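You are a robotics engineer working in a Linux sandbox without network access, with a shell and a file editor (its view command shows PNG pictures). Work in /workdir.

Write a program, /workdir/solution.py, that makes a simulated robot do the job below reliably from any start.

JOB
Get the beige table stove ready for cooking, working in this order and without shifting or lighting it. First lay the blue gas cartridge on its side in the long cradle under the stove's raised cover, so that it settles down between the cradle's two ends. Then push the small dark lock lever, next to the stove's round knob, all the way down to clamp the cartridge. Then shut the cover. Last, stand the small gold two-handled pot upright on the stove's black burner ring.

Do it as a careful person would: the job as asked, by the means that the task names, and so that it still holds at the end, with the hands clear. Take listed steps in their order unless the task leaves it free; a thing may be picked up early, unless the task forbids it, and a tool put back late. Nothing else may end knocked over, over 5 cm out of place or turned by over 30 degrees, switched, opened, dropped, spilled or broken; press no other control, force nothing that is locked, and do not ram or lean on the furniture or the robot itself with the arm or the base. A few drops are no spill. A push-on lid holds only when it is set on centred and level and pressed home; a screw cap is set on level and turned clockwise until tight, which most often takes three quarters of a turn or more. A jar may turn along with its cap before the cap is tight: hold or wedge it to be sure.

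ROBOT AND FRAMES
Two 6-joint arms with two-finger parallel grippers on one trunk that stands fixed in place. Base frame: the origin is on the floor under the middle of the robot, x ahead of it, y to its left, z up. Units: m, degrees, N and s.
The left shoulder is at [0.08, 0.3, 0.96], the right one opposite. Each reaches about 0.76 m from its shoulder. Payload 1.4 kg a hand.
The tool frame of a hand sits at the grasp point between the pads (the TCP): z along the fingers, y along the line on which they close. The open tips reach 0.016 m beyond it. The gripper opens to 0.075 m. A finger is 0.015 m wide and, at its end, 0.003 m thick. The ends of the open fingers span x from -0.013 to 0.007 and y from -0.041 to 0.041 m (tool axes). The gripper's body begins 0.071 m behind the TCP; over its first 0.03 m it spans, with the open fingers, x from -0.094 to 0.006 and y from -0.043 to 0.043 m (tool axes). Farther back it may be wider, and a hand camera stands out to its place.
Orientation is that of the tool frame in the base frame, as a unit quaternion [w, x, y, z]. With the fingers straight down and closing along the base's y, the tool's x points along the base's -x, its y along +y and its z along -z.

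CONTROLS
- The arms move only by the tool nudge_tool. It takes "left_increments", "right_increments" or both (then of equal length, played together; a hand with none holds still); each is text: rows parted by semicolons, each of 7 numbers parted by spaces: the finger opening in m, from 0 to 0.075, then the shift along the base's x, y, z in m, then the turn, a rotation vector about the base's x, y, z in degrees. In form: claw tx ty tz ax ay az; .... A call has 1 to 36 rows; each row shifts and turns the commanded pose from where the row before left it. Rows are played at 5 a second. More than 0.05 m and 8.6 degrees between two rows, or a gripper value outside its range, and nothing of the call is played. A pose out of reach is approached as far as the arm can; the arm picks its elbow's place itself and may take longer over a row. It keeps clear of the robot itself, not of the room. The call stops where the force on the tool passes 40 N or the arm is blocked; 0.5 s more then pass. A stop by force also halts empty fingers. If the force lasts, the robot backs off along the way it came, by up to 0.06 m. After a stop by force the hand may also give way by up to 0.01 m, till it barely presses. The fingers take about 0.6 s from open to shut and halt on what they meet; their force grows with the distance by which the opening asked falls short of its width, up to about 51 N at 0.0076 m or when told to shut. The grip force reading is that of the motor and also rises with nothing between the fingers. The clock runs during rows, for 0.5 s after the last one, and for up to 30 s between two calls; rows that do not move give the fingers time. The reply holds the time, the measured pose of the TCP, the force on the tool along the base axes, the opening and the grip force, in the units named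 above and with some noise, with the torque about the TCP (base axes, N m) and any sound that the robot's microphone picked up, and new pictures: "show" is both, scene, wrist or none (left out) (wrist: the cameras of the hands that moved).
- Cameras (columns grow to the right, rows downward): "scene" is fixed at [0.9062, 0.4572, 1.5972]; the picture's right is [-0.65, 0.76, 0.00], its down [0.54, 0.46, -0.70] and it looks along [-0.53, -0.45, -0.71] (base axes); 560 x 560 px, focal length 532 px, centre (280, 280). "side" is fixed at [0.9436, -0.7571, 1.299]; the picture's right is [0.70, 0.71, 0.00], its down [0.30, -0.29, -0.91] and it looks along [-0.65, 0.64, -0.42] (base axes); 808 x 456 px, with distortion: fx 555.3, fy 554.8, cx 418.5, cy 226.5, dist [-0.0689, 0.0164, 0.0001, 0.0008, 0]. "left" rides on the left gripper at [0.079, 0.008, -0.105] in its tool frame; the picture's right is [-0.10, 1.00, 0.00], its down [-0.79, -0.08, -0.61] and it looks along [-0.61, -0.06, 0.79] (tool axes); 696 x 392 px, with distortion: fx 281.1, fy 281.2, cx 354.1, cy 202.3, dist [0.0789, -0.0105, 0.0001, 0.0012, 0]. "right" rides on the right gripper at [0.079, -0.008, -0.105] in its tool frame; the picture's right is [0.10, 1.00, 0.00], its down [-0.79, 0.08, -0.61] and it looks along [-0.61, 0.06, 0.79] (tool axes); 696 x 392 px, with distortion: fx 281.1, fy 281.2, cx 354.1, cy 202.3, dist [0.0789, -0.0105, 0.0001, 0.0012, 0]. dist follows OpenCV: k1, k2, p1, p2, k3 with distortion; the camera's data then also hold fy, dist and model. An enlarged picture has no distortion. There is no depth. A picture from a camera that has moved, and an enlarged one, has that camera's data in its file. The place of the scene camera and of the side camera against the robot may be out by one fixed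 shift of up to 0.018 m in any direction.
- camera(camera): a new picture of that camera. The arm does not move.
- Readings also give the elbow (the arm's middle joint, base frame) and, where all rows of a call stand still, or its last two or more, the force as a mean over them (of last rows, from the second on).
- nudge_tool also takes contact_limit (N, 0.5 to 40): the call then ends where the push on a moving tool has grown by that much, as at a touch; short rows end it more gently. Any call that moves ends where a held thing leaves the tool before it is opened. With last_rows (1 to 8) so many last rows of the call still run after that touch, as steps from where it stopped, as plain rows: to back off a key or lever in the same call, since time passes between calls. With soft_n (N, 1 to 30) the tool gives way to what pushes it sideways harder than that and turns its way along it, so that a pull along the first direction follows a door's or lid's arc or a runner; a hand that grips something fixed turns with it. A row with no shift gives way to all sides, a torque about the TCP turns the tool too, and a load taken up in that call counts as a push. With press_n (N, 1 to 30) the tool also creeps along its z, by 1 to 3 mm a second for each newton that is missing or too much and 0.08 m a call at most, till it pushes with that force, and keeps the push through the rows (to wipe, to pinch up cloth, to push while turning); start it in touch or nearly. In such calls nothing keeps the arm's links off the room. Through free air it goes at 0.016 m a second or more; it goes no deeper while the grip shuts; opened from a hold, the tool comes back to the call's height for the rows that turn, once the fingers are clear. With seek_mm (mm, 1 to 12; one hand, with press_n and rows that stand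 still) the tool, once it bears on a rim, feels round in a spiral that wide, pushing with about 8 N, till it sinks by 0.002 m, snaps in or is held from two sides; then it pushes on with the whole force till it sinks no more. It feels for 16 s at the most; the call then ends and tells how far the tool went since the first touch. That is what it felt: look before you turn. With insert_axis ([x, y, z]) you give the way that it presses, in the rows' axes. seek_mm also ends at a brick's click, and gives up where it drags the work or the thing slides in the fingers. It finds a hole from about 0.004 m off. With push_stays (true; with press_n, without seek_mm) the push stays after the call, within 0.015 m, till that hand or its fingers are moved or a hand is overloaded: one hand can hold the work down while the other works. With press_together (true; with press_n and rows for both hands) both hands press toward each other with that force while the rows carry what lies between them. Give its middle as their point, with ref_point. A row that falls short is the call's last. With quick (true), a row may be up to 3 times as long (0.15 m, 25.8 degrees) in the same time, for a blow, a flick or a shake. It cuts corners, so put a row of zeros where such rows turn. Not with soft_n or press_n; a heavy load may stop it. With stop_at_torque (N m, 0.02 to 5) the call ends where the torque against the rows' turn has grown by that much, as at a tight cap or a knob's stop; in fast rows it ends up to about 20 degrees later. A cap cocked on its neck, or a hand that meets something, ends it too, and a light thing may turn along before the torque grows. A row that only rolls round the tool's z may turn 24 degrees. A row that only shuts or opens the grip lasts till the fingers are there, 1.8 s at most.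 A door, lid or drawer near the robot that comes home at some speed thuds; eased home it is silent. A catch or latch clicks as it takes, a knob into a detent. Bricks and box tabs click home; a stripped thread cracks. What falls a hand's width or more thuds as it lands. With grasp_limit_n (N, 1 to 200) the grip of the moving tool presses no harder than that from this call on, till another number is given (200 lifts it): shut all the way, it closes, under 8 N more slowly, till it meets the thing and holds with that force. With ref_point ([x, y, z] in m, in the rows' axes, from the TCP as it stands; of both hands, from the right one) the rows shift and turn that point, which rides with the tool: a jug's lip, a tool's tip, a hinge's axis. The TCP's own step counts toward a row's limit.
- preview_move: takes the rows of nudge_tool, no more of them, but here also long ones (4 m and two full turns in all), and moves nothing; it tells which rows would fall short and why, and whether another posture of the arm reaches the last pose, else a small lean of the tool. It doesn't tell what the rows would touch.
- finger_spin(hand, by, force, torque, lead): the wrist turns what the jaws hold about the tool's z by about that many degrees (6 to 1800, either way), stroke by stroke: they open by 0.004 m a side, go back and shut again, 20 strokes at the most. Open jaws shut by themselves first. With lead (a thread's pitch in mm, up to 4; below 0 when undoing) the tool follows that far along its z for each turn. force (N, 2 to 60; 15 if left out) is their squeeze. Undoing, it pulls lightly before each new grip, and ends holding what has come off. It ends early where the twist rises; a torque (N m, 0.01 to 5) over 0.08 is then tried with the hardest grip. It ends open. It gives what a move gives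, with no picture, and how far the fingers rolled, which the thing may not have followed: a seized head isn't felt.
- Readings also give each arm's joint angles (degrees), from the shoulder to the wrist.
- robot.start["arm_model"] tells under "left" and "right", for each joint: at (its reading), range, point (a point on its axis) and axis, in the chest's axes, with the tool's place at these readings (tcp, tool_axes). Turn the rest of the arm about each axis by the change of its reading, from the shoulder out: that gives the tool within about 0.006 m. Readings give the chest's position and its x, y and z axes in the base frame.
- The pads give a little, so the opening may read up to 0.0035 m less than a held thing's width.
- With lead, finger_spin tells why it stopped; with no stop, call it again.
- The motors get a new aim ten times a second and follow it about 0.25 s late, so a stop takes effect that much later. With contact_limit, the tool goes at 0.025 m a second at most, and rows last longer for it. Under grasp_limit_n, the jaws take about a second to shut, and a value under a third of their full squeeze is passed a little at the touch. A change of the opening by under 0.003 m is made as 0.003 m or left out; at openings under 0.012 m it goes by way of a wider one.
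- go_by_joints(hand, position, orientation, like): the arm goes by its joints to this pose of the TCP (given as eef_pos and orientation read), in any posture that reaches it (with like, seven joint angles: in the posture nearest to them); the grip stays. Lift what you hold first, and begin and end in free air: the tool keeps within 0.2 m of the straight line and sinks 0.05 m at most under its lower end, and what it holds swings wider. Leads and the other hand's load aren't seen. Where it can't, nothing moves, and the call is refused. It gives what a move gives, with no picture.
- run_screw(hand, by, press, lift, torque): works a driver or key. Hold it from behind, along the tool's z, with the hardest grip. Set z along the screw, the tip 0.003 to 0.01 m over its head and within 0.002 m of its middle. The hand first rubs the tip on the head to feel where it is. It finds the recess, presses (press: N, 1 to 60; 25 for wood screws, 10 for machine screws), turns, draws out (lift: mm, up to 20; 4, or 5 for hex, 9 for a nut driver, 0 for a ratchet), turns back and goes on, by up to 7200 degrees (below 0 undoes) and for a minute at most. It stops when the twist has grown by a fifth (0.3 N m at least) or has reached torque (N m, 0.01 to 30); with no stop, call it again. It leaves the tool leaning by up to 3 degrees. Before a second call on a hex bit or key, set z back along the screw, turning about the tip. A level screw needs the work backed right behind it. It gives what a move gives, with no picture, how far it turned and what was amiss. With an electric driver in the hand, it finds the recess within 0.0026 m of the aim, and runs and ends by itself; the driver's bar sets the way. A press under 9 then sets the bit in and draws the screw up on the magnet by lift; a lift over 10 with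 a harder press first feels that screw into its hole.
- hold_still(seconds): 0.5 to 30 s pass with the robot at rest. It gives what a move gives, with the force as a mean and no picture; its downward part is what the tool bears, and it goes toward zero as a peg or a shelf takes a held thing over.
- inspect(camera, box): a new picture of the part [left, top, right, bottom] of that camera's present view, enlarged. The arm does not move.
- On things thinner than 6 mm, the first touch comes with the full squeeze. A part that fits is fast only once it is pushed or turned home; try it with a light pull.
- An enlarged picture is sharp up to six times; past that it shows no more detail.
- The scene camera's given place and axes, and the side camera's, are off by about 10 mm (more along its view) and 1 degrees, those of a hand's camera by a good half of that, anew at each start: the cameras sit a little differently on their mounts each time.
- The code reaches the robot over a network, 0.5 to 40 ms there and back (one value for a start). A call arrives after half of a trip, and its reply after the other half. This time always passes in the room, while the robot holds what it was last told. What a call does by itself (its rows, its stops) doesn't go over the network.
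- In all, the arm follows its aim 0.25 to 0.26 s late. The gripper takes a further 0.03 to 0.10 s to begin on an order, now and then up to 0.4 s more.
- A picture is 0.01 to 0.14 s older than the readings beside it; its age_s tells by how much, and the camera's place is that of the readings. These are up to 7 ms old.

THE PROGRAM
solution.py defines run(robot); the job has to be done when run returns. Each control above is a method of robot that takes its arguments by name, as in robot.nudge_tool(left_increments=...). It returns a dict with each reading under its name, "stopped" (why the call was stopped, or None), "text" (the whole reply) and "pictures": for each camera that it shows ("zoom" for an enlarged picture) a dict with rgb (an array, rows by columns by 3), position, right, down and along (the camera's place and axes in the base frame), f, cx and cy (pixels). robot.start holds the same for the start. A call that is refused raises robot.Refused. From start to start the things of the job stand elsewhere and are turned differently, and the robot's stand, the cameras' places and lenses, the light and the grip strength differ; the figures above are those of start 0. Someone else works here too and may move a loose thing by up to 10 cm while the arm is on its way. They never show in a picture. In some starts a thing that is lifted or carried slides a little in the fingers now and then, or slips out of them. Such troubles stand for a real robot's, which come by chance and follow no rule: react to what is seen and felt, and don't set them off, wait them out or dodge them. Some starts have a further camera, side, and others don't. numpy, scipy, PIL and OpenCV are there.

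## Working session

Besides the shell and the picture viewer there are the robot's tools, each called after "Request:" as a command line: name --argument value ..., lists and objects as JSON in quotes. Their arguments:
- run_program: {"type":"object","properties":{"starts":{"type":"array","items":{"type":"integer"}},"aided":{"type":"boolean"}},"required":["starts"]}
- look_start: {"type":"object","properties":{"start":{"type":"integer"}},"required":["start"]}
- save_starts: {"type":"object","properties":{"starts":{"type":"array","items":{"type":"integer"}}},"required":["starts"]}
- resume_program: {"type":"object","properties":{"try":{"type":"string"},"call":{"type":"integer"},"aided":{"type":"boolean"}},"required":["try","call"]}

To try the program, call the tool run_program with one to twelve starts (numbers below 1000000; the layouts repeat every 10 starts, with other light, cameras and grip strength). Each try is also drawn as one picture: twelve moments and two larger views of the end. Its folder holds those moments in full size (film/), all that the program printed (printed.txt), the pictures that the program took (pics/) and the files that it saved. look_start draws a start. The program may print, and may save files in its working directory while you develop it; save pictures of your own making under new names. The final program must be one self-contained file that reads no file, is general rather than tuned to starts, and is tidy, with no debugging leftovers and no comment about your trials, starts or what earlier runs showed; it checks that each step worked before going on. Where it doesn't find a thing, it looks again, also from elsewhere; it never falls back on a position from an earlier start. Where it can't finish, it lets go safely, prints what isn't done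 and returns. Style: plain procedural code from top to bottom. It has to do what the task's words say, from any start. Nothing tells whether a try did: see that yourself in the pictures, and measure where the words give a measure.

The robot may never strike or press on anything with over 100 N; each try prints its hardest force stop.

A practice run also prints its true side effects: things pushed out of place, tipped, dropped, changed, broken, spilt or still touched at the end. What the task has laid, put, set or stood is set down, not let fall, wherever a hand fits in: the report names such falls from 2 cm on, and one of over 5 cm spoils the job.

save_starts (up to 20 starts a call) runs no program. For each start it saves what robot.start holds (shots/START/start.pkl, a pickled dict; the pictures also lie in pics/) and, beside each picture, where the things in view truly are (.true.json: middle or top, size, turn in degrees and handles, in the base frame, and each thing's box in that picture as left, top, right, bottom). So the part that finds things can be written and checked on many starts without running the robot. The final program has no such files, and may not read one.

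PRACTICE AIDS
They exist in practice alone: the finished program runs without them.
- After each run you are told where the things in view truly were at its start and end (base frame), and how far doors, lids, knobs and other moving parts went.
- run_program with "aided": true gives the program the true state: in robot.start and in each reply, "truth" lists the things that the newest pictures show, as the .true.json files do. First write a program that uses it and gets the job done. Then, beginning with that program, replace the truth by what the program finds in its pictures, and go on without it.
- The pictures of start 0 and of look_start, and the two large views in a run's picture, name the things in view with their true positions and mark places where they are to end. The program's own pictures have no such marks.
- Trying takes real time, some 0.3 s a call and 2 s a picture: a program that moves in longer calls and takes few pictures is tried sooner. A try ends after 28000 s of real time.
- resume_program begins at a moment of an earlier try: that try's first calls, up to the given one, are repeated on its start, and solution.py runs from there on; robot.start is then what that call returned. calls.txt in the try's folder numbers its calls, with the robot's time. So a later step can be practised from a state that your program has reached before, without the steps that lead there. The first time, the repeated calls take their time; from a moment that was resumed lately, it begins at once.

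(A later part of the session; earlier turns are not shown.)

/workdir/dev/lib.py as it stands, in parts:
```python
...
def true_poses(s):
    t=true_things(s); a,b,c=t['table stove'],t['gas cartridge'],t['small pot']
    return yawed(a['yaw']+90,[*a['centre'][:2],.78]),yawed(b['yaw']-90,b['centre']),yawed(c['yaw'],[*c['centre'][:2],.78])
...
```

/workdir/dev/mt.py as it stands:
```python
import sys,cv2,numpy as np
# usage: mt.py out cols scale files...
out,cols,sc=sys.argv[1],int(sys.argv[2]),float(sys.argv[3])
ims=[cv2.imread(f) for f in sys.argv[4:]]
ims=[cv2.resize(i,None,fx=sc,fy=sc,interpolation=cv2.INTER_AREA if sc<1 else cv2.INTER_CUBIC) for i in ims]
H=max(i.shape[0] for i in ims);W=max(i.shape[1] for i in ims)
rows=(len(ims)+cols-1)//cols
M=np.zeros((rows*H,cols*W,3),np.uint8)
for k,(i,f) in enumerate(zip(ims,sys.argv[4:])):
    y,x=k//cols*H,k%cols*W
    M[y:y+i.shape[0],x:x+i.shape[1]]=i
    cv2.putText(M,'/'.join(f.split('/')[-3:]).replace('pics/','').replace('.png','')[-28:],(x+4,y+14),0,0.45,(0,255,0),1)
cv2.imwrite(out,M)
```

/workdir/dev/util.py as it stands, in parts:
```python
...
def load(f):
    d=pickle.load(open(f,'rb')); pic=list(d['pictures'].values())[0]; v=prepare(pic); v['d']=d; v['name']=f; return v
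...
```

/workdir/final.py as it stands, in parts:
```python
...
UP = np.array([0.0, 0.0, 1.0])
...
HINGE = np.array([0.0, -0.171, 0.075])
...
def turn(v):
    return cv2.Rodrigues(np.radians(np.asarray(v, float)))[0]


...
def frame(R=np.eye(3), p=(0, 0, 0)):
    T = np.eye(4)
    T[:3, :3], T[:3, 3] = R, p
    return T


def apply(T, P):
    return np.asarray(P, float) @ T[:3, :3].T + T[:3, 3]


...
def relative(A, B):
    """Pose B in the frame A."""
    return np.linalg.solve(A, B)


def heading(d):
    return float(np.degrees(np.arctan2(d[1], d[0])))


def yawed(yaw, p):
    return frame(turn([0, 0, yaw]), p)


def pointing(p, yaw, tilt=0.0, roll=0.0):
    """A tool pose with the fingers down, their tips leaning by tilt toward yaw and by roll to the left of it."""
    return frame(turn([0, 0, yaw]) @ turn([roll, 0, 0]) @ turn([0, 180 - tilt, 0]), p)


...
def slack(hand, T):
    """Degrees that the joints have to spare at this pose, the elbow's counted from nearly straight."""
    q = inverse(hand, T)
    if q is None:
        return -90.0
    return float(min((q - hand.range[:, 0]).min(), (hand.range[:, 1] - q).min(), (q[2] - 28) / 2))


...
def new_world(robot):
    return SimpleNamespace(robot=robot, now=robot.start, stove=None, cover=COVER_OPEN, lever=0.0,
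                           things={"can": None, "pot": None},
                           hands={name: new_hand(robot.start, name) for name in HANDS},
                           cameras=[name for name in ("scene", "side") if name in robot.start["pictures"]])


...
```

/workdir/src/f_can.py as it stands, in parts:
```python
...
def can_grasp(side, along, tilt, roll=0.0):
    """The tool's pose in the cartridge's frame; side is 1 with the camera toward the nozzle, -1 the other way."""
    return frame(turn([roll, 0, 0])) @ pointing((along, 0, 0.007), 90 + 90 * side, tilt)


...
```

```bash
cd /workdir; sed -n '/take_can True/,$p' runs/006_start1/log.txt | grep -v '^$' | cut -c1-170 | tail -n +14
```

```text
    #20 search score 0.60 colour 0.33 seen 93 [41.9, -264.7, 32.0] h169.8 p0.1
 = plan_can_grasp None
 = plan_can_grasp [  1.    -0.04   0.   -20.  ]
 = plan_can_grasp [ 1.e+00 -6.e-03  2.e+01  0.e+00]
  t75.7 r take_can(travel) n6 d[50.1, 37.3, -163.9] -> [74.4, -297.9, 111.0] h170.2 p-0.7 F[-11.4, 0.4, -0.9] w0.0746 g0
    #21 look score 0.64 seen 169 odd 0.5 twist [-0.9, -0.7, -0.1] [0.4, 0.0, 0.1] -> 
    #22 follow score 0.60 seen 108 odd 1.0 twist [-2.0, 2.2, -1.2] [0.1, 0.4, -1.1] -> [39.9, -262.5, 30.8] h168.7 p0.4
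 = follow True
  t78.1 r settle(straight) n1 d[-1.7, 2.8, -13.1] -> [77.2, -294.5, 101.8] h169.0 p-0.6 F[2.0, -0.4, 2.4] w0.0746 g0
  t78.8 r settle(straight) n1 d[-3.0, -0.0, -3.4] -> [72.9, -294.0, 94.6] h168.2 p0.4 F[-2.1, 0.2, -0.4] w0.0746 g0
  t79.5 r settle(straight) n1 d[1.4, -0.5, 3.8] -> [72.8, -294.0, 95.1] h168.3 p0.5 F[-1.4, 0.4, -0.5] w0.0746 g0
  t80.4 r settle(straight) n2 d[2.8, 6.2, -15.5] -> [78.4, -291.6, 88.2] h168.6 p-0.8 F[-0.1, 0.6, 0.5] w0.0746 g0
  t81.2 r settle(straight) n1 d[-2.9, 3.8, -8.6] -> [74.6, -286.0, 76.6] h169.2 p0.2 F[-2.0, 0.5, 1.3] w0.0746 g0
  t81.9 r settle(straight) n1 d[1.0, -1.8, 3.0] -> [74.7, -286.4, 76.8] h168.8 p0.4 F[-2.0, -0.5, 0.1] w0.0746 g0
    #23 look score 0.62 seen 115 odd 0.9 twist [-0.6, 1.4, 0.1] [0.0, 0.1, 0.2] -> 
    #24 follow score 0.68 seen 109 odd 1.5 twist [-3.6, 0.2, 4.4] [0.1, 0.4, -0.3] -> [36.2, -262.3, 35.1] h168.4 p0.4
 = follow True
  t84.6 r settle(straight) n2 d[-1.9, 8.5, -16.1] -> [76.1, -280.8, 65.0] h168.1 p-0.3 F[3.6, -0.4, 1.4] w0.0746 g0
  t85.4 r settle(straight) n1 d[-2.6, 1.3, -4.5] -> [71.8, -279.7, 56.9] h168.3 p0.3 F[-0.8, -0.7, 1.3] w0.0746 g0
  t86.1 r settle(straight) n1 d[1.8, 0.2, 3.6] -> [72.1, -279.6, 58.6] h168.3 p0.3 F[-6.5, 0.2, -0.6] w0.0746 g0
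  t87.0 r settle(straight) n2 d[2.8, 6.8, -16.9] -> [78.1, -272.5, 48.0] h168.5 p-1.0 F[-1.6, -0.3, 1.9] w0.0746 g0
  t87.7 r settle(straight) n1 d[-3.2, -0.3, -6.3] -> [74.0, -272.2, 40.4] h168.4 p0.2 F[-0.8, -0.4, 1.7] w0.0746 g0
    #25 look score 0.65 seen 90 odd 0.4 twist [-0.4, 0.2, 0.2] [-0.1, -0.1, 0.1] -> 
    #26 follow score 0.70 seen 77 odd 0.4 twist [0.5, 0.3, -1.4] [-0.0, -0.0, -0.5] -> [36.8, -262.0, 33.8] h167.9 p-0.0
 = follow True
  t90.8 r take_can(set_grip) n3 d[0.0, 0.0, 0.0] -> [74.3, -272.6, 39.8] h168.2 p0.4 F[-4.2, -0.3, 1.3] w0.0653 g58
 = take_can True
  t94.3 r carry(straight) n15 d[-73.6, -72.0, 16.2] -> [-1.3, -344.4, 40.7] h-179.7 p0.9 F[-2.2, 0.4, -2.3] w0.0653 g58
    #27 look score 0.67 seen 37 odd 0.3 twist [-0.1, -0.4, 0.8] [-0.0, 0.1, -0.1] -> 
    #28 check_grip score 0.74 seen 60 odd 0.5 twist [2.6, -0.2, 0.6] [0.0, -0.5, -0.2] -> [-39.0, -344.3, 34.7] h-179.8 p0.3
  t96.5 r carry(straight) n1 d[-1.1, -0.0, -3.5] -> [-1.7, -343.5, 40.7] h-178.8 p0.8 F[6.4, -0.3, -1.4] w0.0653 g58
  t97.8 r let_go(set_grip) n3 d[0.0, 0.0, 0.0] -> [-2.6, -343.8, 41.8] h-178.8 p0.6 F[4.4, 0.1, -1.6] w0.0750 g0
  t99.3 r let_go(straight) n5 d[1.0, 0.3, 33.9] -> [-4.6, -344.1, 74.0] h-178.7 p1.1 F[0.9, -0.7, -2.3] w0.0750 g0
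  t100.4 r let_go(straight) n3 d[3.0, 0.6, 36.7] -> [-0.5, -343.6, 110.7] h-178.6 p1.1 F[0.7, -0.1, -1.3] w0.0750 g0
 = plan_can_grasp [ 1.e+00 -6.e-03  2.e+01  0.e+00]
  t102.1 r take_can(travel) n5 d[-32.3, -0.7, 2.2] -> [-29.6, -343.2, 116.8] h-178.7 p-20.8 F[7.0, -1.3, 1.4] w0.0750 g0
    #29 look score 0.58 seen 142 odd 0.3 twist [0.2, -0.2, -0.3] [-0.3, 0.1, -0.1] -> 
    #30 follow score 0.77 seen 128 odd 2.1 twist [-4.3, -6.8, 0.0] [0.0, -0.9, 0.0] -> [-43.4, -351.1, 34.5] h-179.0 p-0.9
 = follow True
  t104.7 r settle(straight) n1 d[-6.4, -7.9, -10.0] -> [-37.0, -350.4, 109.2] h-178.9 p-20.2 F[3.5, 0.8, 2.1] w0.0750 g0
  t105.4 r settle(straight) n1 d[-0.4, -0.6, -2.7] -> [-36.8, -350.7, 108.0] h-179.2 p-20.3 F[0.4, 0.2, 0.7] w0.0750 g0
  t106.3 r settle(straight) n2 d[-0.6, -0.3, -21.5] -> [-37.4, -350.7, 87.7] h-179.1 p-20.2 F[0.1, 0.0, 2.2] w0.0750 g0
    #31 look score 0.62 seen 86 odd 0.8 twist [0.7, -0.9, -0.4] [-0.2, 0.2, -0.1] -> 
    #32 follow score 0.80 seen 153 odd 0.7 twist [-1.5, -0.7, -0.2] [0.0, -0.8, -0.2] -> [-44.8, -351.9, 34.3] h-179.1 p-0.8
 = follow True
  t109.1 r settle(straight) n2 d[-0.6, -2.0, -26.8] -> [-38.5, -352.1, 61.2] h-179.0 p-20.1 F[-3.1, 0.8, 0.9] w0.0750 g0
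  t110.1 r settle(straight) n2 d[-0.4, 0.3, -19.9] -> [-38.3, -351.5, 41.6] h-179.0 p-20.1 F[-0.3, -0.4, 3.8] w0.0750 g0
    #33 look score 0.66 seen 40 odd 0.3 twist [-0.3, -0.5, 0.4] [0.1, -0.0, -0.0] -> 
    #34 follow score 0.69 seen 142 odd 0.4 twist [-0.9, -0.2, -0.7] [0.0, -0.4, 0.1] -> [-45.7, -352.1, 33.5] h-179.1 p-0.4
 = follow True
  t113.2 r take_can(set_grip) n3 d[0.0, 0.0, 0.0] -> [-38.5, -352.0, 41.4] h-179.0 p-19.9 F[0.0, 0.6, 2.7] w0.0649 g58
 = take_can True
  t114.7 r carry(straight) n5 d[0.1, -0.0, 50.0] -> [-47.4, -351.9, 78.8] h-179.0 p-17.8 F[-0.1, 0.1, -3.6] w0.0658 g0
    #35 look score 0.58 seen 145 odd 0.4 twist [0.0, -0.1, 1.0] [-0.0, -0.1, -0.1] -> 
    #36 check_grip score 0.32 seen 126 odd 2.3 twist [2.0, 2.3, -5.4] [0.0, -3.0, -1.0] -> [-45.9, -349.2, 71.2] h179.9 p-2.0
  t124.0 r lay_in_cradle(travel) n23 d[59.5, 233.6, 57.2] -> [17.3, -119.2, 137.1] h-178.8 p-16.3 F[7.7, 5.3, 1.4] w0.0000 g45
    #37 look score 0.65 seen 530 odd 1.0 twist [1.3, 0.1, 0.8] [1.0, 0.0, -0.0] -> 
    #38 can_in_cradle score 0.32 seen 133 odd 0.4 twist [1.1, 0.6, -0.0] [-0.0, 0.9, 0.5] -> [15.1, -116.6, 49.0] h-179.5 p0.9
 = can_in_cradle False
  t128.0 r load_cartridge(set_grip) n3 d[0.0, 0.0, 0.0] -> [16.2, -120.1, 136.1] h-178.7 p-16.4 F[4.4, 3.2, 1.1] w0.0750 g0
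    #39 room_view score 0.67 seen 1074 odd 0.6 twist [-4.5, -3.5, 2.7] [0.2, -0.3, -0.0] -> 
    #40 search score 0.65 colour 0.30 seen 116 [-47.3, -320.1, 31.6] h-178.8 p0.1
  t134.0 r locate(travel) n11 d[-147.6, -211.1, 134.1] -> [-127.6, -328.3, 274.8] h-174.4 p-10.9 F[3.4, 1.0, 3.0] w0.0750 g0
    #41 look score 0.62 seen 1018 odd 0.5 twist [0.8, -0.1, -2.9] [-0.1, 0.2, -0.0] -> 
    #42 search score 0.72 colour 0.46 seen 236 [-56.5, -319.0, 39.3] h-178.6 p-0.7
 = plan_can_grasp [ 1.e+00 -6.e-03  2.e+01 -1.e+01]
  t141.1 r take_can(travel) n7 d[77.7, -3.9, -162.5] -> [-52.8, -333.4, 119.2] h178.0 p-20.2 F[0.4, 0.6, 1.6] w0.0750 g0
    #43 look score 0.65 seen 158 odd 0.4 twist [-0.6, -0.2, 0.6] [-0.2, -0.1, 0.1] -> 
    #44 follow score 0.80 seen 137 odd 1.0 twist [-0.0, 0.6, -3.4] [0.0, -0.8, -0.2] -> [-56.6, -318.4, 35.9] h-178.8 p-0.8
 = follow True
  t143.6 r settle(straight) n1 d[1.9, 2.3, -11.6] -> [-50.2, -330.4, 106.8] h177.3 p-19.7 F[2.3, -1.0, 1.9] w0.0750 g0
  t144.6 r settle(straight) n2 d[-0.2, 3.1, -19.6] -> [-50.1, -326.8, 86.7] h177.6 p-19.7 F[-0.4, -1.1, 2.9] w0.0750 g0
    #45 look score 0.65 seen 98 odd 0.5 twist [0.1, 1.0, -0.1] [-0.1, -0.1, 0.0] -> 
    #46 follow score 0.79 seen 155 odd 0.5 twist [-0.7, 0.4, -0.4] [0.0, -0.6, 0.0] -> [-57.2, -318.1, 35.5] h-178.8 p-0.6
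 = follow True
  t147.3 r settle(straight) n2 d[-0.9, 5.2, -24.8] -> [-50.6, -322.2, 62.7] h177.5 p-19.6 F[0.3, -1.3, 1.7] w0.0750 g0
  t148.2 r settle(straight) n2 d[-0.7, 3.1, -20.2] -> [-51.5, -318.8, 42.0] h177.8 p-19.8 F[0.0, 0.2, 3.2] w0.0750 g0
    #47 look score 0.65 seen 59 odd 0.3 twist [-0.0, -0.4, 0.3] [-0.0, -0.1, 0.0] -> 
    #48 follow score 0.64 seen 144 odd 0.5 twist [-0.9, 0.5, -1.5] [0.0, -0.1, 0.1] -> [-58.1, -317.5, 34.0] h-178.7 p-0.1
 = follow True
  t151.4 r take_can(set_grip) n3 d[0.0, 0.0, 0.0] -> [-51.8, -318.1, 41.5] h177.6 p-19.7 F[-0.1, 0.1, 1.6] w0.0649 g58
 = take_can True
  t153.1 r carry(straight) n6 d[0.1, 1.5, 50.6] -> [-62.6, -318.1, 77.0] h-178.7 p-16.8 F[0.0, 0.4, -5.6] w0.0649 g58
    #49 look score 0.71 seen 69 odd 0.3 twist [0.1, -0.3, 0.7] [-0.2, -0.0, -0.0] -> 
    #50 check_grip score 0.63 seen 129 odd 0.2 twist [-0.2, -0.3, -0.5] [0.0, -0.2, 0.1] -> [-69.1, -318.2, 69.1] h-178.6 p3.0
  t161.9 r lay_in_cradle(travel) n22 d[82.3, 202.8, 60.3] -> [22.5, -118.7, 130.1] h-180.0 p-19.4 F[5.5, 4.1, -1.6] w0.0649 g58
    #51 look score 0.58 seen 269 odd 0.7 twist [0.1, -0.5, 2.1] [0.7, 0.0, -0.1] -> 
    #52 check_grip score 0.61 seen 130 odd 0.3 twist [-0.7, 0.1, -0.5] [0.0, 0.8, 0.2] -> [15.2, -118.4, 120.0] h-179.9 p1.2
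  t164.6 r settle(straight) n1 d[-1.4, 1.0, -0.8] -> [20.5, -119.0, 127.6] h-180.0 p-20.9 F[4.7, 3.8, -3.5] w0.0649 g58
  t165.3 r settle(straight) n1 d[0.4, 2.0, -0.6] -> [20.3, -117.5, 126.9] h179.5 p-20.5 F[-3.6, -2.2, -4.5] w0.0649 g58
    #53 look score 0.59 seen 283 odd 0.7 twist [0.4, -0.8, -0.7] [0.0, -0.0, -0.1] -> 
    #54 check_grip score 0.61 seen 128 odd 0.1 twist [0.1, -0.0, 0.1] [0.0, -0.1, -0.1] -> [13.1, -116.8, 119.8] h179.9 p-0.0
  t167.9 r settle(straight) n2 d[0.9, -0.4, -25.8] -> [21.1, -116.0, 110.7] h179.4 p-21.4 F[2.5, 2.4, -0.8] w0.0649 g58
  t168.7 r settle(straight) n1 d[-0.3, -0.9, -8.8] -> [20.6, -117.4, 104.4] h179.2 p-20.8 F[-6.5, -3.5, -3.3] w0.0649 g58
  t169.4 r settle(straight) n1 d[0.2, 0.5, -2.4] -> [20.1, -118.1, 98.6] h179.9 p-19.8 F[2.3, -0.6, -3.2] w0.0649 g58
    #55 look score 0.54 seen 268 odd 0.6 twist [-0.3, 1.0, -0.3] [-0.1, -0.0, 0.1] -> 
    #56 check_grip score 0.61 seen 127 odd 0.2 twist [0.4, -0.1, 0.0] [-0.0, -0.3, -0.2] -> [13.7, -119.2, 90.9] h179.9 p0.4
  t172.3 r settle(straight) n2 d[0.2, 2.0, -19.8] -> [21.8, -116.1, 84.0] h179.8 p-20.4 F[0.0, -0.1, -1.7] w0.0649 g58
  t173.0 r settle(straight) n1 d[-1.4, -0.7, -5.0] -> [21.1, -116.5, 78.6] h179.8 p-20.1 F[1.4, 1.5, -0.5] w0.0649 g58
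    #57 look score 0.49 seen 196 odd 0.9 twist [-1.0, 1.1, -0.2] [-0.1, -0.2, 0.1] -> 
    #58 check_grip score 0.69 seen 127 odd 0.1 twist [0.0, 0.0, 0.2] [-0.0, -0.2, -0.0] -> [15.6, -117.9, 71.0] h179.9 p0.1
  t175.9 r settle(straight) n2 d[-1.6, 0.7, -15.0] -> [20.8, -117.5, 64.2] h179.8 p-19.9 F[0.5, -0.4, -2.3] w0.0649 g57
    #59 look score 0.49 seen 164 odd 0.4 twist [-0.3, 0.5, 0.3] [-0.1, -0.1, -0.0] -> 
    #60 check_grip score 0.66 seen 127 odd 0.1 twist [0.1, 0.0, 0.1] [0.0, -0.2, 0.0] -> [14.8, -118.2, 56.3] h-180.0 p-0.0
  t178.8 r let_go(set_grip) n3 d[0.0, 0.0, 0.0] -> [22.7, -116.7, 64.3] h179.7 p-20.3 F[0.5, -0.6, 0.0] w0.0689 g0
  t180.4 r let_go(straight) n5 d[-1.6, -1.3, 39.5] -> [24.2, -117.0, 99.3] h-180.0 p-20.3 F[-1.2, -1.5, -1.7] w0.0689 g0
  t181.5 r let_go(straight) n3 d[-3.1, -1.0, 44.5] -> [22.1, -117.7, 147.3] h-179.9 p-20.1 F[-5.4, -3.5, -2.3] w0.0689 g0
    #61 look score 0.65 seen 461 odd 0.6 twist [0.3, -0.9, -0.2] [0.1, 0.2, 0.0] -> 
    #62 can_in_cradle score 0.83 seen 128 odd 0.9 twist [1.7, -1.8, 3.1] [0.0, -0.8, -0.1] -> [15.7, -119.0, 52.1] h179.9 p-0.8
 = can_in_cradle True
lever way (90, 0, -22) 0.013066201476090278 39.694894679417274
  t189.2 r run(travel) n18 d[-174.9, 34.3, -17.3] -> [-153.4, -84.7, 131.9] h-90.1 p-0.2 F[2.7, 4.4, -0.6] w0.0689 g0
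    #63 look score 0.60 seen 544 odd 1.0 twist [-0.1, -0.5, 3.7] [0.2, 1.0, 0.1] -> 
  t192.6 r run(set_grip) n3 d[0.0, 0.0, 0.0] -> [-153.0, -84.4, 128.1] h-90.1 p0.0 F[0.8, 1.0, -0.2] w0.0000 g39
    #64 look score 0.59 seen 574 odd 0.4 twist [0.3, -0.2, -0.0] [-0.1, 0.1, -0.1] -> 
  t195.4 r settle(straight) n2 d[-0.6, -1.7, -22.7] -> [-153.7, -84.0, 112.8] h-90.1 p-1.1 F[0.0, 0.8, 2.1] w0.0000 g40
  t196.2 r settle(straight) n1 d[-0.1, -1.9, -7.5] -> [-154.0, -86.2, 103.8] h-89.8 p0.1 F[0.1, 0.5, 2.0] w0.0000 g39
  t196.9 r settle(straight) n1 d[0.2, 0.3, 1.6] -> [-154.2, -87.1, 102.9] h-89.8 p0.4 F[-2.1, -3.0, 0.1] w0.0000 g39
  t197.6 r settle(straight) n1 d[0.4, 1.2, 2.6] -> [-153.9, -86.9, 104.6] h-90.1 p0.3 F[-0.9, -2.9, -0.7] w0.0000 g39
    #65 look score 0.59 seen 542 odd 0.7 twist [0.3, -0.7, -0.1] [0.1, -0.1, -0.2] -> 
  t200.4 r settle(straight) n2 d[0.4, 0.3, -22.3] -> [-152.8, -83.6, 86.6] h-89.9 p-0.4 F[-1.5, -2.1, 1.3] w0.0000 g39
  t201.2 r settle(straight) n1 d[-0.9, -2.3, -4.2] -> [-153.6, -86.6, 80.9] h-90.2 p0.2 F[-1.0, -1.6, 0.6] w0.0000 g39
  t201.9 r settle(straight) n1 d[-0.2, 0.7, 1.6] -> [-153.8, -86.3, 81.0] h-90.0 p0.2 F[-0.1, 0.8, 1.0] w0.0000 g40
  t202.6 r settle(straight) n1 d[-0.0, 0.4, 1.5] -> [-153.9, -86.3, 81.0] h-90.1 p0.1 F[0.6, 3.3, -1.4] w0.0000 g39
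    #66 look score 0.57 seen 475 odd 0.4 twist [0.1, 0.1, -0.4] [0.1, 0.1, 0.1] -> 
  t205.4 r run(run) n2 d[0.0, 0.0, -5.0] -> [-153.5, -85.5, 79.1] h-90.1 p-0.3 F[-0.4, 2.6, 2.1] w0.0000 g39
elbow: [0.1061, -0.204, 1.209] | right joints allow a turn about the tool's z of: [150.0, -90.0] | chest position: [-0.0001, 0.0001, 0.9601] | chest axes: [[1.0, 0.0, 0.0
  t206.3 r run(run) n2 d[0.0, 0.0, -5.0] -> [-152.9, -84.0, 76.5] h-90.1 p-0.6 F[0.1, 0.3, 1.6] w0.0000 g40
  t207.2 r run(run) n2 d[0.0, 0.0, -5.0] -> [-153.3, -84.5, 72.5] h-90.1 p-0.6 F[0.5, 0.0, 2.8] w0.0000 g39
  t208.1 r run(run) n2 d[0.0, 0.0, -5.0] -> [-153.3, -84.2, 70.3] h-90.1 p-0.5 F[-0.2, 0.6, 4.0] w0.0000 g39
    #67 look score 0.55 seen 431 odd 0.6 twist [-0.5, 0.2, -0.6] [-0.0, -0.2, 0.1] -> 
  t210.9 r run(run) n2 d[0.0, 0.0, -5.0] -> [-152.7, -84.7, 67.1] h-90.2 p-0.6 F[-2.4, -0.7, 6.2] w0.0000 g40
  t211.8 r run(run) n2 d[0.0, 0.0, -5.0] -> [-152.8, -84.7, 62.2] h-90.2 p-0.7 F[-0.8, 2.6, 5.8] w0.0000 g40
  t212.7 r run(run) n2 d[0.0, 0.0, -5.0] -> [-152.9, -84.5, 56.6] h-90.2 p-0.7 F[-0.9, -0.6, 5.8] w0.0000 g39
  t213.6 r run(run) n2 d[0.0, 0.0, -5.0] -> [-153.0, -84.3, 51.1] h-90.2 p-0.6 F[-0.9, 2.1, 3.5] w0.0000 g39
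    #68 look score 0.52 seen 372 odd 0.6 twist [-0.1, 0.4, -0.8] [0.2, 0.0, 0.0] -> 
  t216.3 r run(run) n2 d[0.0, 0.0, -5.0] -> [-152.9, -84.8, 49.2] h-90.2 p-0.5 F[-1.1, 1.7, 5.2] w0.0000 g40
  t217.2 r run(run) n2 d[0.0, 0.0, -5.0] -> [-152.9, -84.8, 45.4] h-90.2 p-0.3 F[-1.8, 1.6, 7.6] w0.0000 g40
  t218.2 r run(run) n2 d[0.0, 0.0, -5.0] -> [-153.0, -84.8, 45.0] h-90.1 p-0.1 F[-2.6, 1.5, 11.0] w0.0000 g38
  t219.1 r run(run) n2 d[0.0, 0.0, -5.0] -> [-153.2, -84.5, 44.8] h-90.0 p-0.1 F[-3.5, 0.9, 13.8] w0.0000 g39
    #69 look score 0.52 seen 365 odd 0.5 twist [-0.2, 0.3, -0.7] [0.0, 0.1, -0.1] -> 
  t221.8 r run(run) n2 d[0.0, 0.0, -5.0] -> [-153.3, -84.7, 45.0] h-89.8 p0.2 F[-6.5, -0.9, 16.6] w0.0000 g39
  t222.7 r run(run) n2 d[0.0, 0.0, -5.0] -> [-153.7, -84.7, 44.5] h-89.6 p0.5 F[-6.8, -1.4, 20.1] w0.0000 g39
  t223.6 r run(run) n2 d[0.0, 0.0, -5.0] -> [-153.8, -84.6, 44.2] h-89.5 p0.7 F[-7.7, -1.9, 21.6] w0.0000 g39
  t224.6 r run(run) n2 d[0.0, 0.0, -5.0] -> [-153.8, -84.5, 43.9] h-89.4 p1.1 F[-9.6, -1.9, 25.0] w0.0000 g40
    #70 look score 0.52 seen 379 odd 0.9 twist [-0.3, -0.2, -1.2] [-0.0, 0.2, 0.0] -> 
  t228.5 r run(run) n8 d[0.0, 0.0, 80.0] -> [-153.4, -89.9, 80.7] h-90.1 p0.9 F[-0.2, 0.0, -3.5] w0.0000 g39
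  t229.4 r settle(straight) n2 d[-0.3, 4.1, 19.8] -> [-152.9, -85.7, 99.8] h-90.1 p0.3 F[0.8, 2.6, -1.9] w0.0000 g39
  t230.9 r run(set_grip) n3 d[0.0, 0.0, 0.0] -> [-154.2, -84.7, 100.7] h-89.9 p-0.2 F[1.0, -0.5, -1.2] w0.0748 g0
    #71 look score 0.56 seen 482 odd 1.3 twist [0.5, 0.1, 2.4] [0.1, -0.4, 0.1] -> 
  t238.8 r run(travel) n21 d[75.1, -168.1, 101.7] -> [-80.0, -246.2, 204.3] h172.8 p-18.9 F[3.2, 0.0, 2.7] w0.0748 g0
  t240.1 r run(set_grip) n3 d[0.0, 0.0, 0.0] -> [-80.1, -246.0, 204.2] h172.5 p-18.8 F[3.1, 0.6, 2.0] w0.0298 g0
    #72 look score 0.67 seen 834 odd 1.0 twist [0.8, 1.9, -3.1] [-0.9, -0.7, -0.3] -> 
  t242.8 r settle(straight) n3 d[1.0, 11.0, -28.4] -> [-79.9, -236.9, 184.2] h172.7 p-19.1 F[-1.2, -1.7, 0.8] w0.0298 g0
  t243.5 r settle(straight) n1 d[-0.1, -0.2, -5.4] -> [-79.4, -237.2, 178.4] h172.7 p-19.1 F[0.7, -0.2, 0.5] w0.0298 g0
    #73 look score 0.67 seen 849 odd 0.5 twist [0.0, -0.0, 0.2] [-0.0, 0.1, 0.2] -> 
  t246.6 r settle(straight) n2 d[-0.5, 10.9, -22.0] -> [-80.6, -226.9, 156.1] h172.9 p-18.7 F[-2.2, -1.6, 0.4] w0.0298 g0
  t247.9 r run(straight) n4 d[0.5, 15.9, 8.8] -> [-81.2, -213.7, 159.5] h175.8 p-19.4 F[-1.1, -2.7, -0.5] w0.0298 g0
  t250.0 r run(straight) n4 d[1.1, 18.5, 10.8] -> [-80.4, -195.9, 170.7] h178.5 p-19.7 F[-1.7, -2.5, -2.4] w0.0298 g0
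  t252.1 r run(straight) n4 d[0.1, 17.9, 2.3] -> [-80.2, -179.4, 173.8] h-178.3 p-19.9 F[-2.5, -2.8, -1.4] w0.0298 g0
  t254.1 r run(straight) n4 d[-0.1, 18.4, -1.1] -> [-79.1, -160.4, 173.7] h-175.6 p-19.7 F[-2.5, -3.4, -1.7] w0.0298 g0
  t256.0 r run(straight) n3 d[-1.2, 16.2, -4.3] -> [-79.4, -144.4, 170.9] h-172.9 p-18.8 F[-2.6, -4.4, -2.8] w0.0298 g0
  t257.9 r run(straight) n3 d[-1.1, 16.1, -7.5] -> [-80.5, -128.4, 163.5] h-170.4 p-17.8 F[-3.3, -6.7, -2.7] w0.0298 g0
  t260.4 r run(straight) n9 d[0.3, 28.6, 41.0] -> [-78.9, -113.3, 184.3] h-170.3 p-18.0 F[-2.3, -4.8, -1.8] w0.0298 g0 | right hand out of reach, approached as far as the
cpu 87
```

View /workdir/runs/006_start1/film.png

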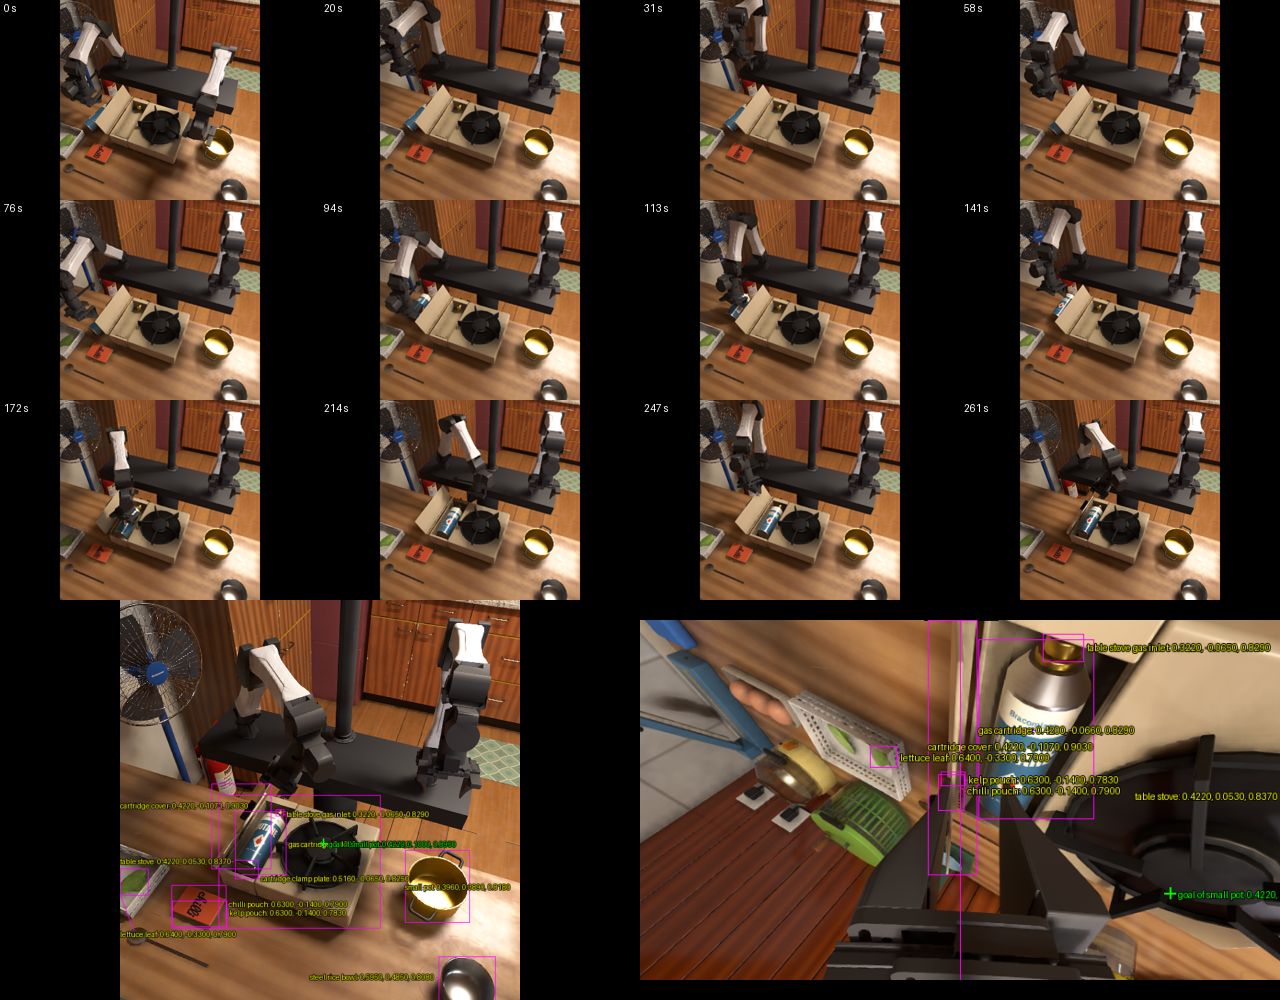

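```bash
cd /workdir; sed -n '/take_can True/,$p' runs/006_start1/log.txt | grep -v '^$' | cut -c1-190 | head -14; grep -n "" runs/006_start1/calls.txt | sed -n '22,28p;72,76p' | cut -c1-250; rm -f v.png;  python3 dev/mt.py v.png 3 0.6 $(ls runs/006_start1/pics/*right.png | tail -9)
```

```text
 = take_can True
  t52.5 r carry(straight) n7 d[0.5, -6.2, 51.1] -> [16.7, -307.8, 71.9] h168.1 p-16.9 F[0.5, 0.6, -5.9] w0.0653 g58
    #13 look score 0.61 seen 102 odd 0.8 twist [0.6, -1.2, 1.1] [-0.2, -0.0, -0.2] -> 
    #14 check_grip score 0.66 seen 123 odd 0.7 twist [-0.3, -0.1, -0.2] [-0.5, -2.6, 0.3] -> [9.9, -305.5, 63.7] h168.4 p0.5
  t58.3 r lay_in_cradle(travel) n20 d[3.8, 190.8, 65.3] -> [33.1, -304.5, 181.1] h168.0 p-18.7 F[-0.5, 0.2, -0.6] w0.0000 g40 STOP stopped in row 5 (right hand): the held thing left the tool
    #15 look score 0.68 seen 226 odd 0.2 twist [-0.2, 0.1, 0.2] [-0.0, -0.0, -0.1] -> 
    #16 can_in_cradle score 0.38 seen 40 odd 2.3 twist [15.9, -2.8, 2.9] [0.0, -1.4, -0.5] -> [29.9, -120.1, 51.9] h179.5 p-1.4
 = can_in_cradle False
  t61.8 r load_cartridge(set_grip) n3 d[0.0, 0.0, 0.0] -> [33.3, -305.0, 181.0] h168.1 p-18.7 F[-0.4, -0.6, -0.4] w0.0746 g0
    #17 room_view score 0.70 seen 1415 odd 0.5 twist [-4.5, -0.7, 2.7] [0.1, -0.3, 0.0] -> 
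    #18 search score 0.35 colour 0.18 seen 236 [180.4, -327.4, 31.3] h85.7 p-0.0
  t66.8 r locate(travel) n4 d[-6.4, -30.0, 88.6] -> [27.3, -334.3, 264.1] h-177.4 p-21.4 F[-4.2, -0.7, -5.0] w0.0746 g0
    #19 look score 0.65 seen 357 odd 0.5 twist [1.5, 0.5, -0.9] [0.1, 0.1, -0.1] -> 
    #20 search score 0.60 colour 0.33 seen 93 [41.9, -264.7, 32.0] h169.8 p0.1
22:22 43.7 s nudge_tool
23:23 46.0 s nudge_tool
24:24 46.9 s nudge_tool
25:25 47.6 s nudge_tool
26:26 50.6 s nudge_tool
27:27 52.5 s nudge_tool
28:28 53.2 s nudge_tool
72:72 128.1 s camera
73:73 134.0 s nudge_tool
74:74 134.7 s nudge_tool
75:75 141.1 s nudge_tool
76:76 141.8 s nudge_tool
```

View /workdir/v.png

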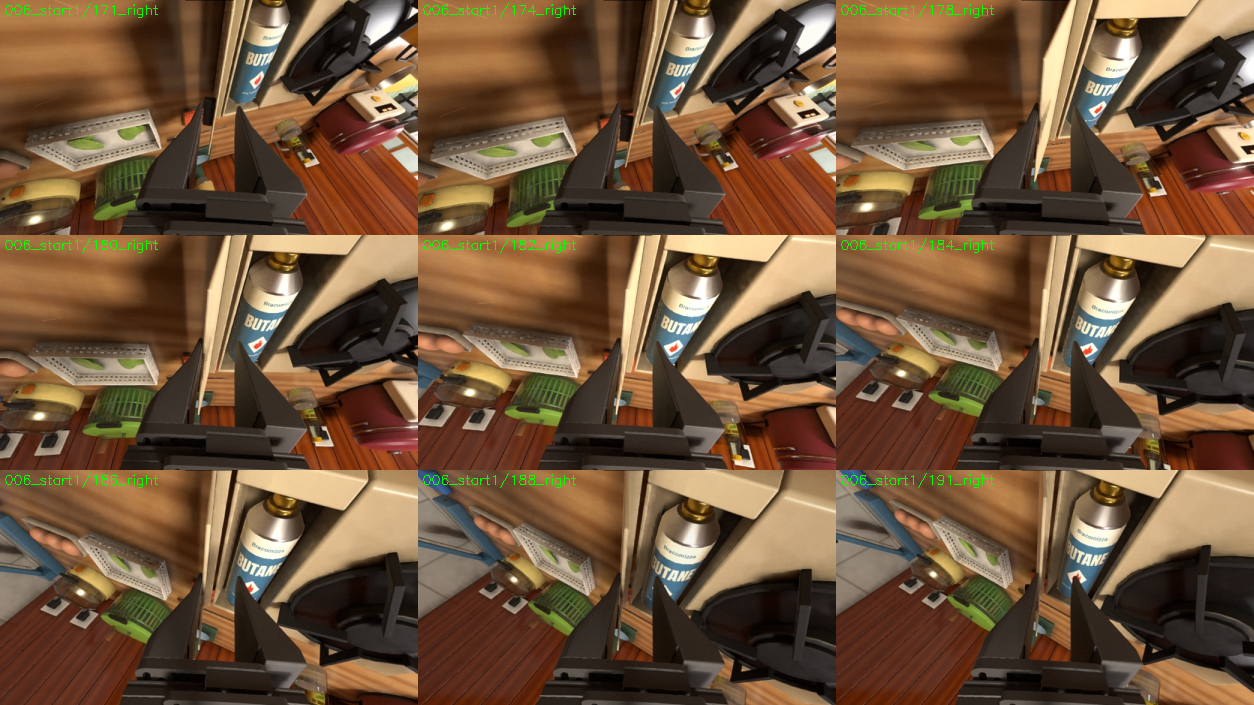

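```bash
cd /workdir; python3 - <<'E'
exec(open('/workdir/dev/lib.py').read())
for s in range(10):
    st=pickle.load(open('shots/%d/start.pkl'%s,'rb'))
    w=new_world(SimpleNamespace(start=st)); w.stove,can,pot=true_poses(s); h=w.hands['right']
    out=[]
    for tilt in (15,20,24):
        out.append([round(slack(h,w.stove@yawed(180,(0.014,y,z))@can_grasp(1,-0.0,tilt))) for y,z in ((-.33,.08),(-.33,.21),(-.2,.21),(-.117,.2),(-.117,.06))])
    print(s,w.stove[:2,3],out,'can',np.round(relative(w.stove,can)[:2,3]*1000),round(heading(can[:3,0])),'pot',np.round(relative(w.stove,pot)[:2,3]*1000),round(heading(pot[:3,0])))
    print('    cover',[round(slack(h,w.stove@pointing(apply(frame(turn([a,0,0]),HINGE),(-0.07,0.08,0.02))+0.015*UP,0,15))) for a in (125,90,45,0)])
E
```

```text
0 [0.522 0.002] [[19, -90, -90, -90, 11], [24, 7, 2, -90, 17], [28, 13, 10, 1, 21]] can [  19. -338.] -4 pot [-57. 361.] -13
    cover [30, 25, 22, 24]
1 [0.422 0.052] [[37, 20, 15, 10, 27], [40, 27, 23, 17, 30], [43, 31, 26, 20, 33]] can [  30. -299.] 169 pot [-26. 337.] -15
    cover [38, 31, 30, 33]
2 [0.472 0.002] [[29, 13, 11, 5, 23], [33, 20, 17, 12, 27], [36, 23, 21, 16, 30]] can [  28. -332.] 35 pot [-23. 318.] -116
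    cover [37, 31, 30, 31]
3 [0.522 0.002] [[19, -90, -90, -90, 11], [24, 7, 2, -90, 17], [28, 13, 10, 1, 21]] can [   3. -277.] -138 pot [-33. 440.] 159
    cover [30, 25, 22, 24]
4 [0.522 0.052] [[19, -90, -90, -90, 2], [24, 7, -90, -90, 11], [28, 13, 4, -90, 16]] can [  37. -275.] -41 pot [ -6. 365.] -3
    cover [27, 22, 17, 18]
5 [0.522 0.002] [[19, -90, -90, -90, 11], [24, 7, 2, -90, 17], [28, 13, 10, 1, 21]] can [ -19. -292.] 140 pot [-63. 347.] 163
    cover [30, 25, 22, 24]
6 [0.472 0.002] [[29, 14, 11, 5, 23], [33, 20, 17, 12, 27], [36, 23, 21, 16, 30]] can [  20. -266.] 168 pot [-32. 445.] 81
    cover [37, 31, 30, 31]
7 [0.472 0.002] [[29, 14, 11, 5, 23], [33, 20, 18, 12, 27], [36, 24, 21, 17, 30]] can [  -1. -292.] 35 pot [-88. 357.] 91
    cover [37, 31, 30, 31]
8 [0.472 0.002] [[29, 14, 11, 5, 23], [33, 20, 17, 12, 27], [36, 24, 21, 16, 30]] can [  13. -347.] 96 pot [-78. 484.] -81
    cover [37, 31, 30, 31]
9 [0.472 0.002] [[29, 13, 11, 5, 23], [33, 20, 17, 12, 27], [36, 23, 21, 16, 30]] can [ -38. -303.] 134 pot [-57. 329.] -147
    cover [37, 31, 30, 31]
```

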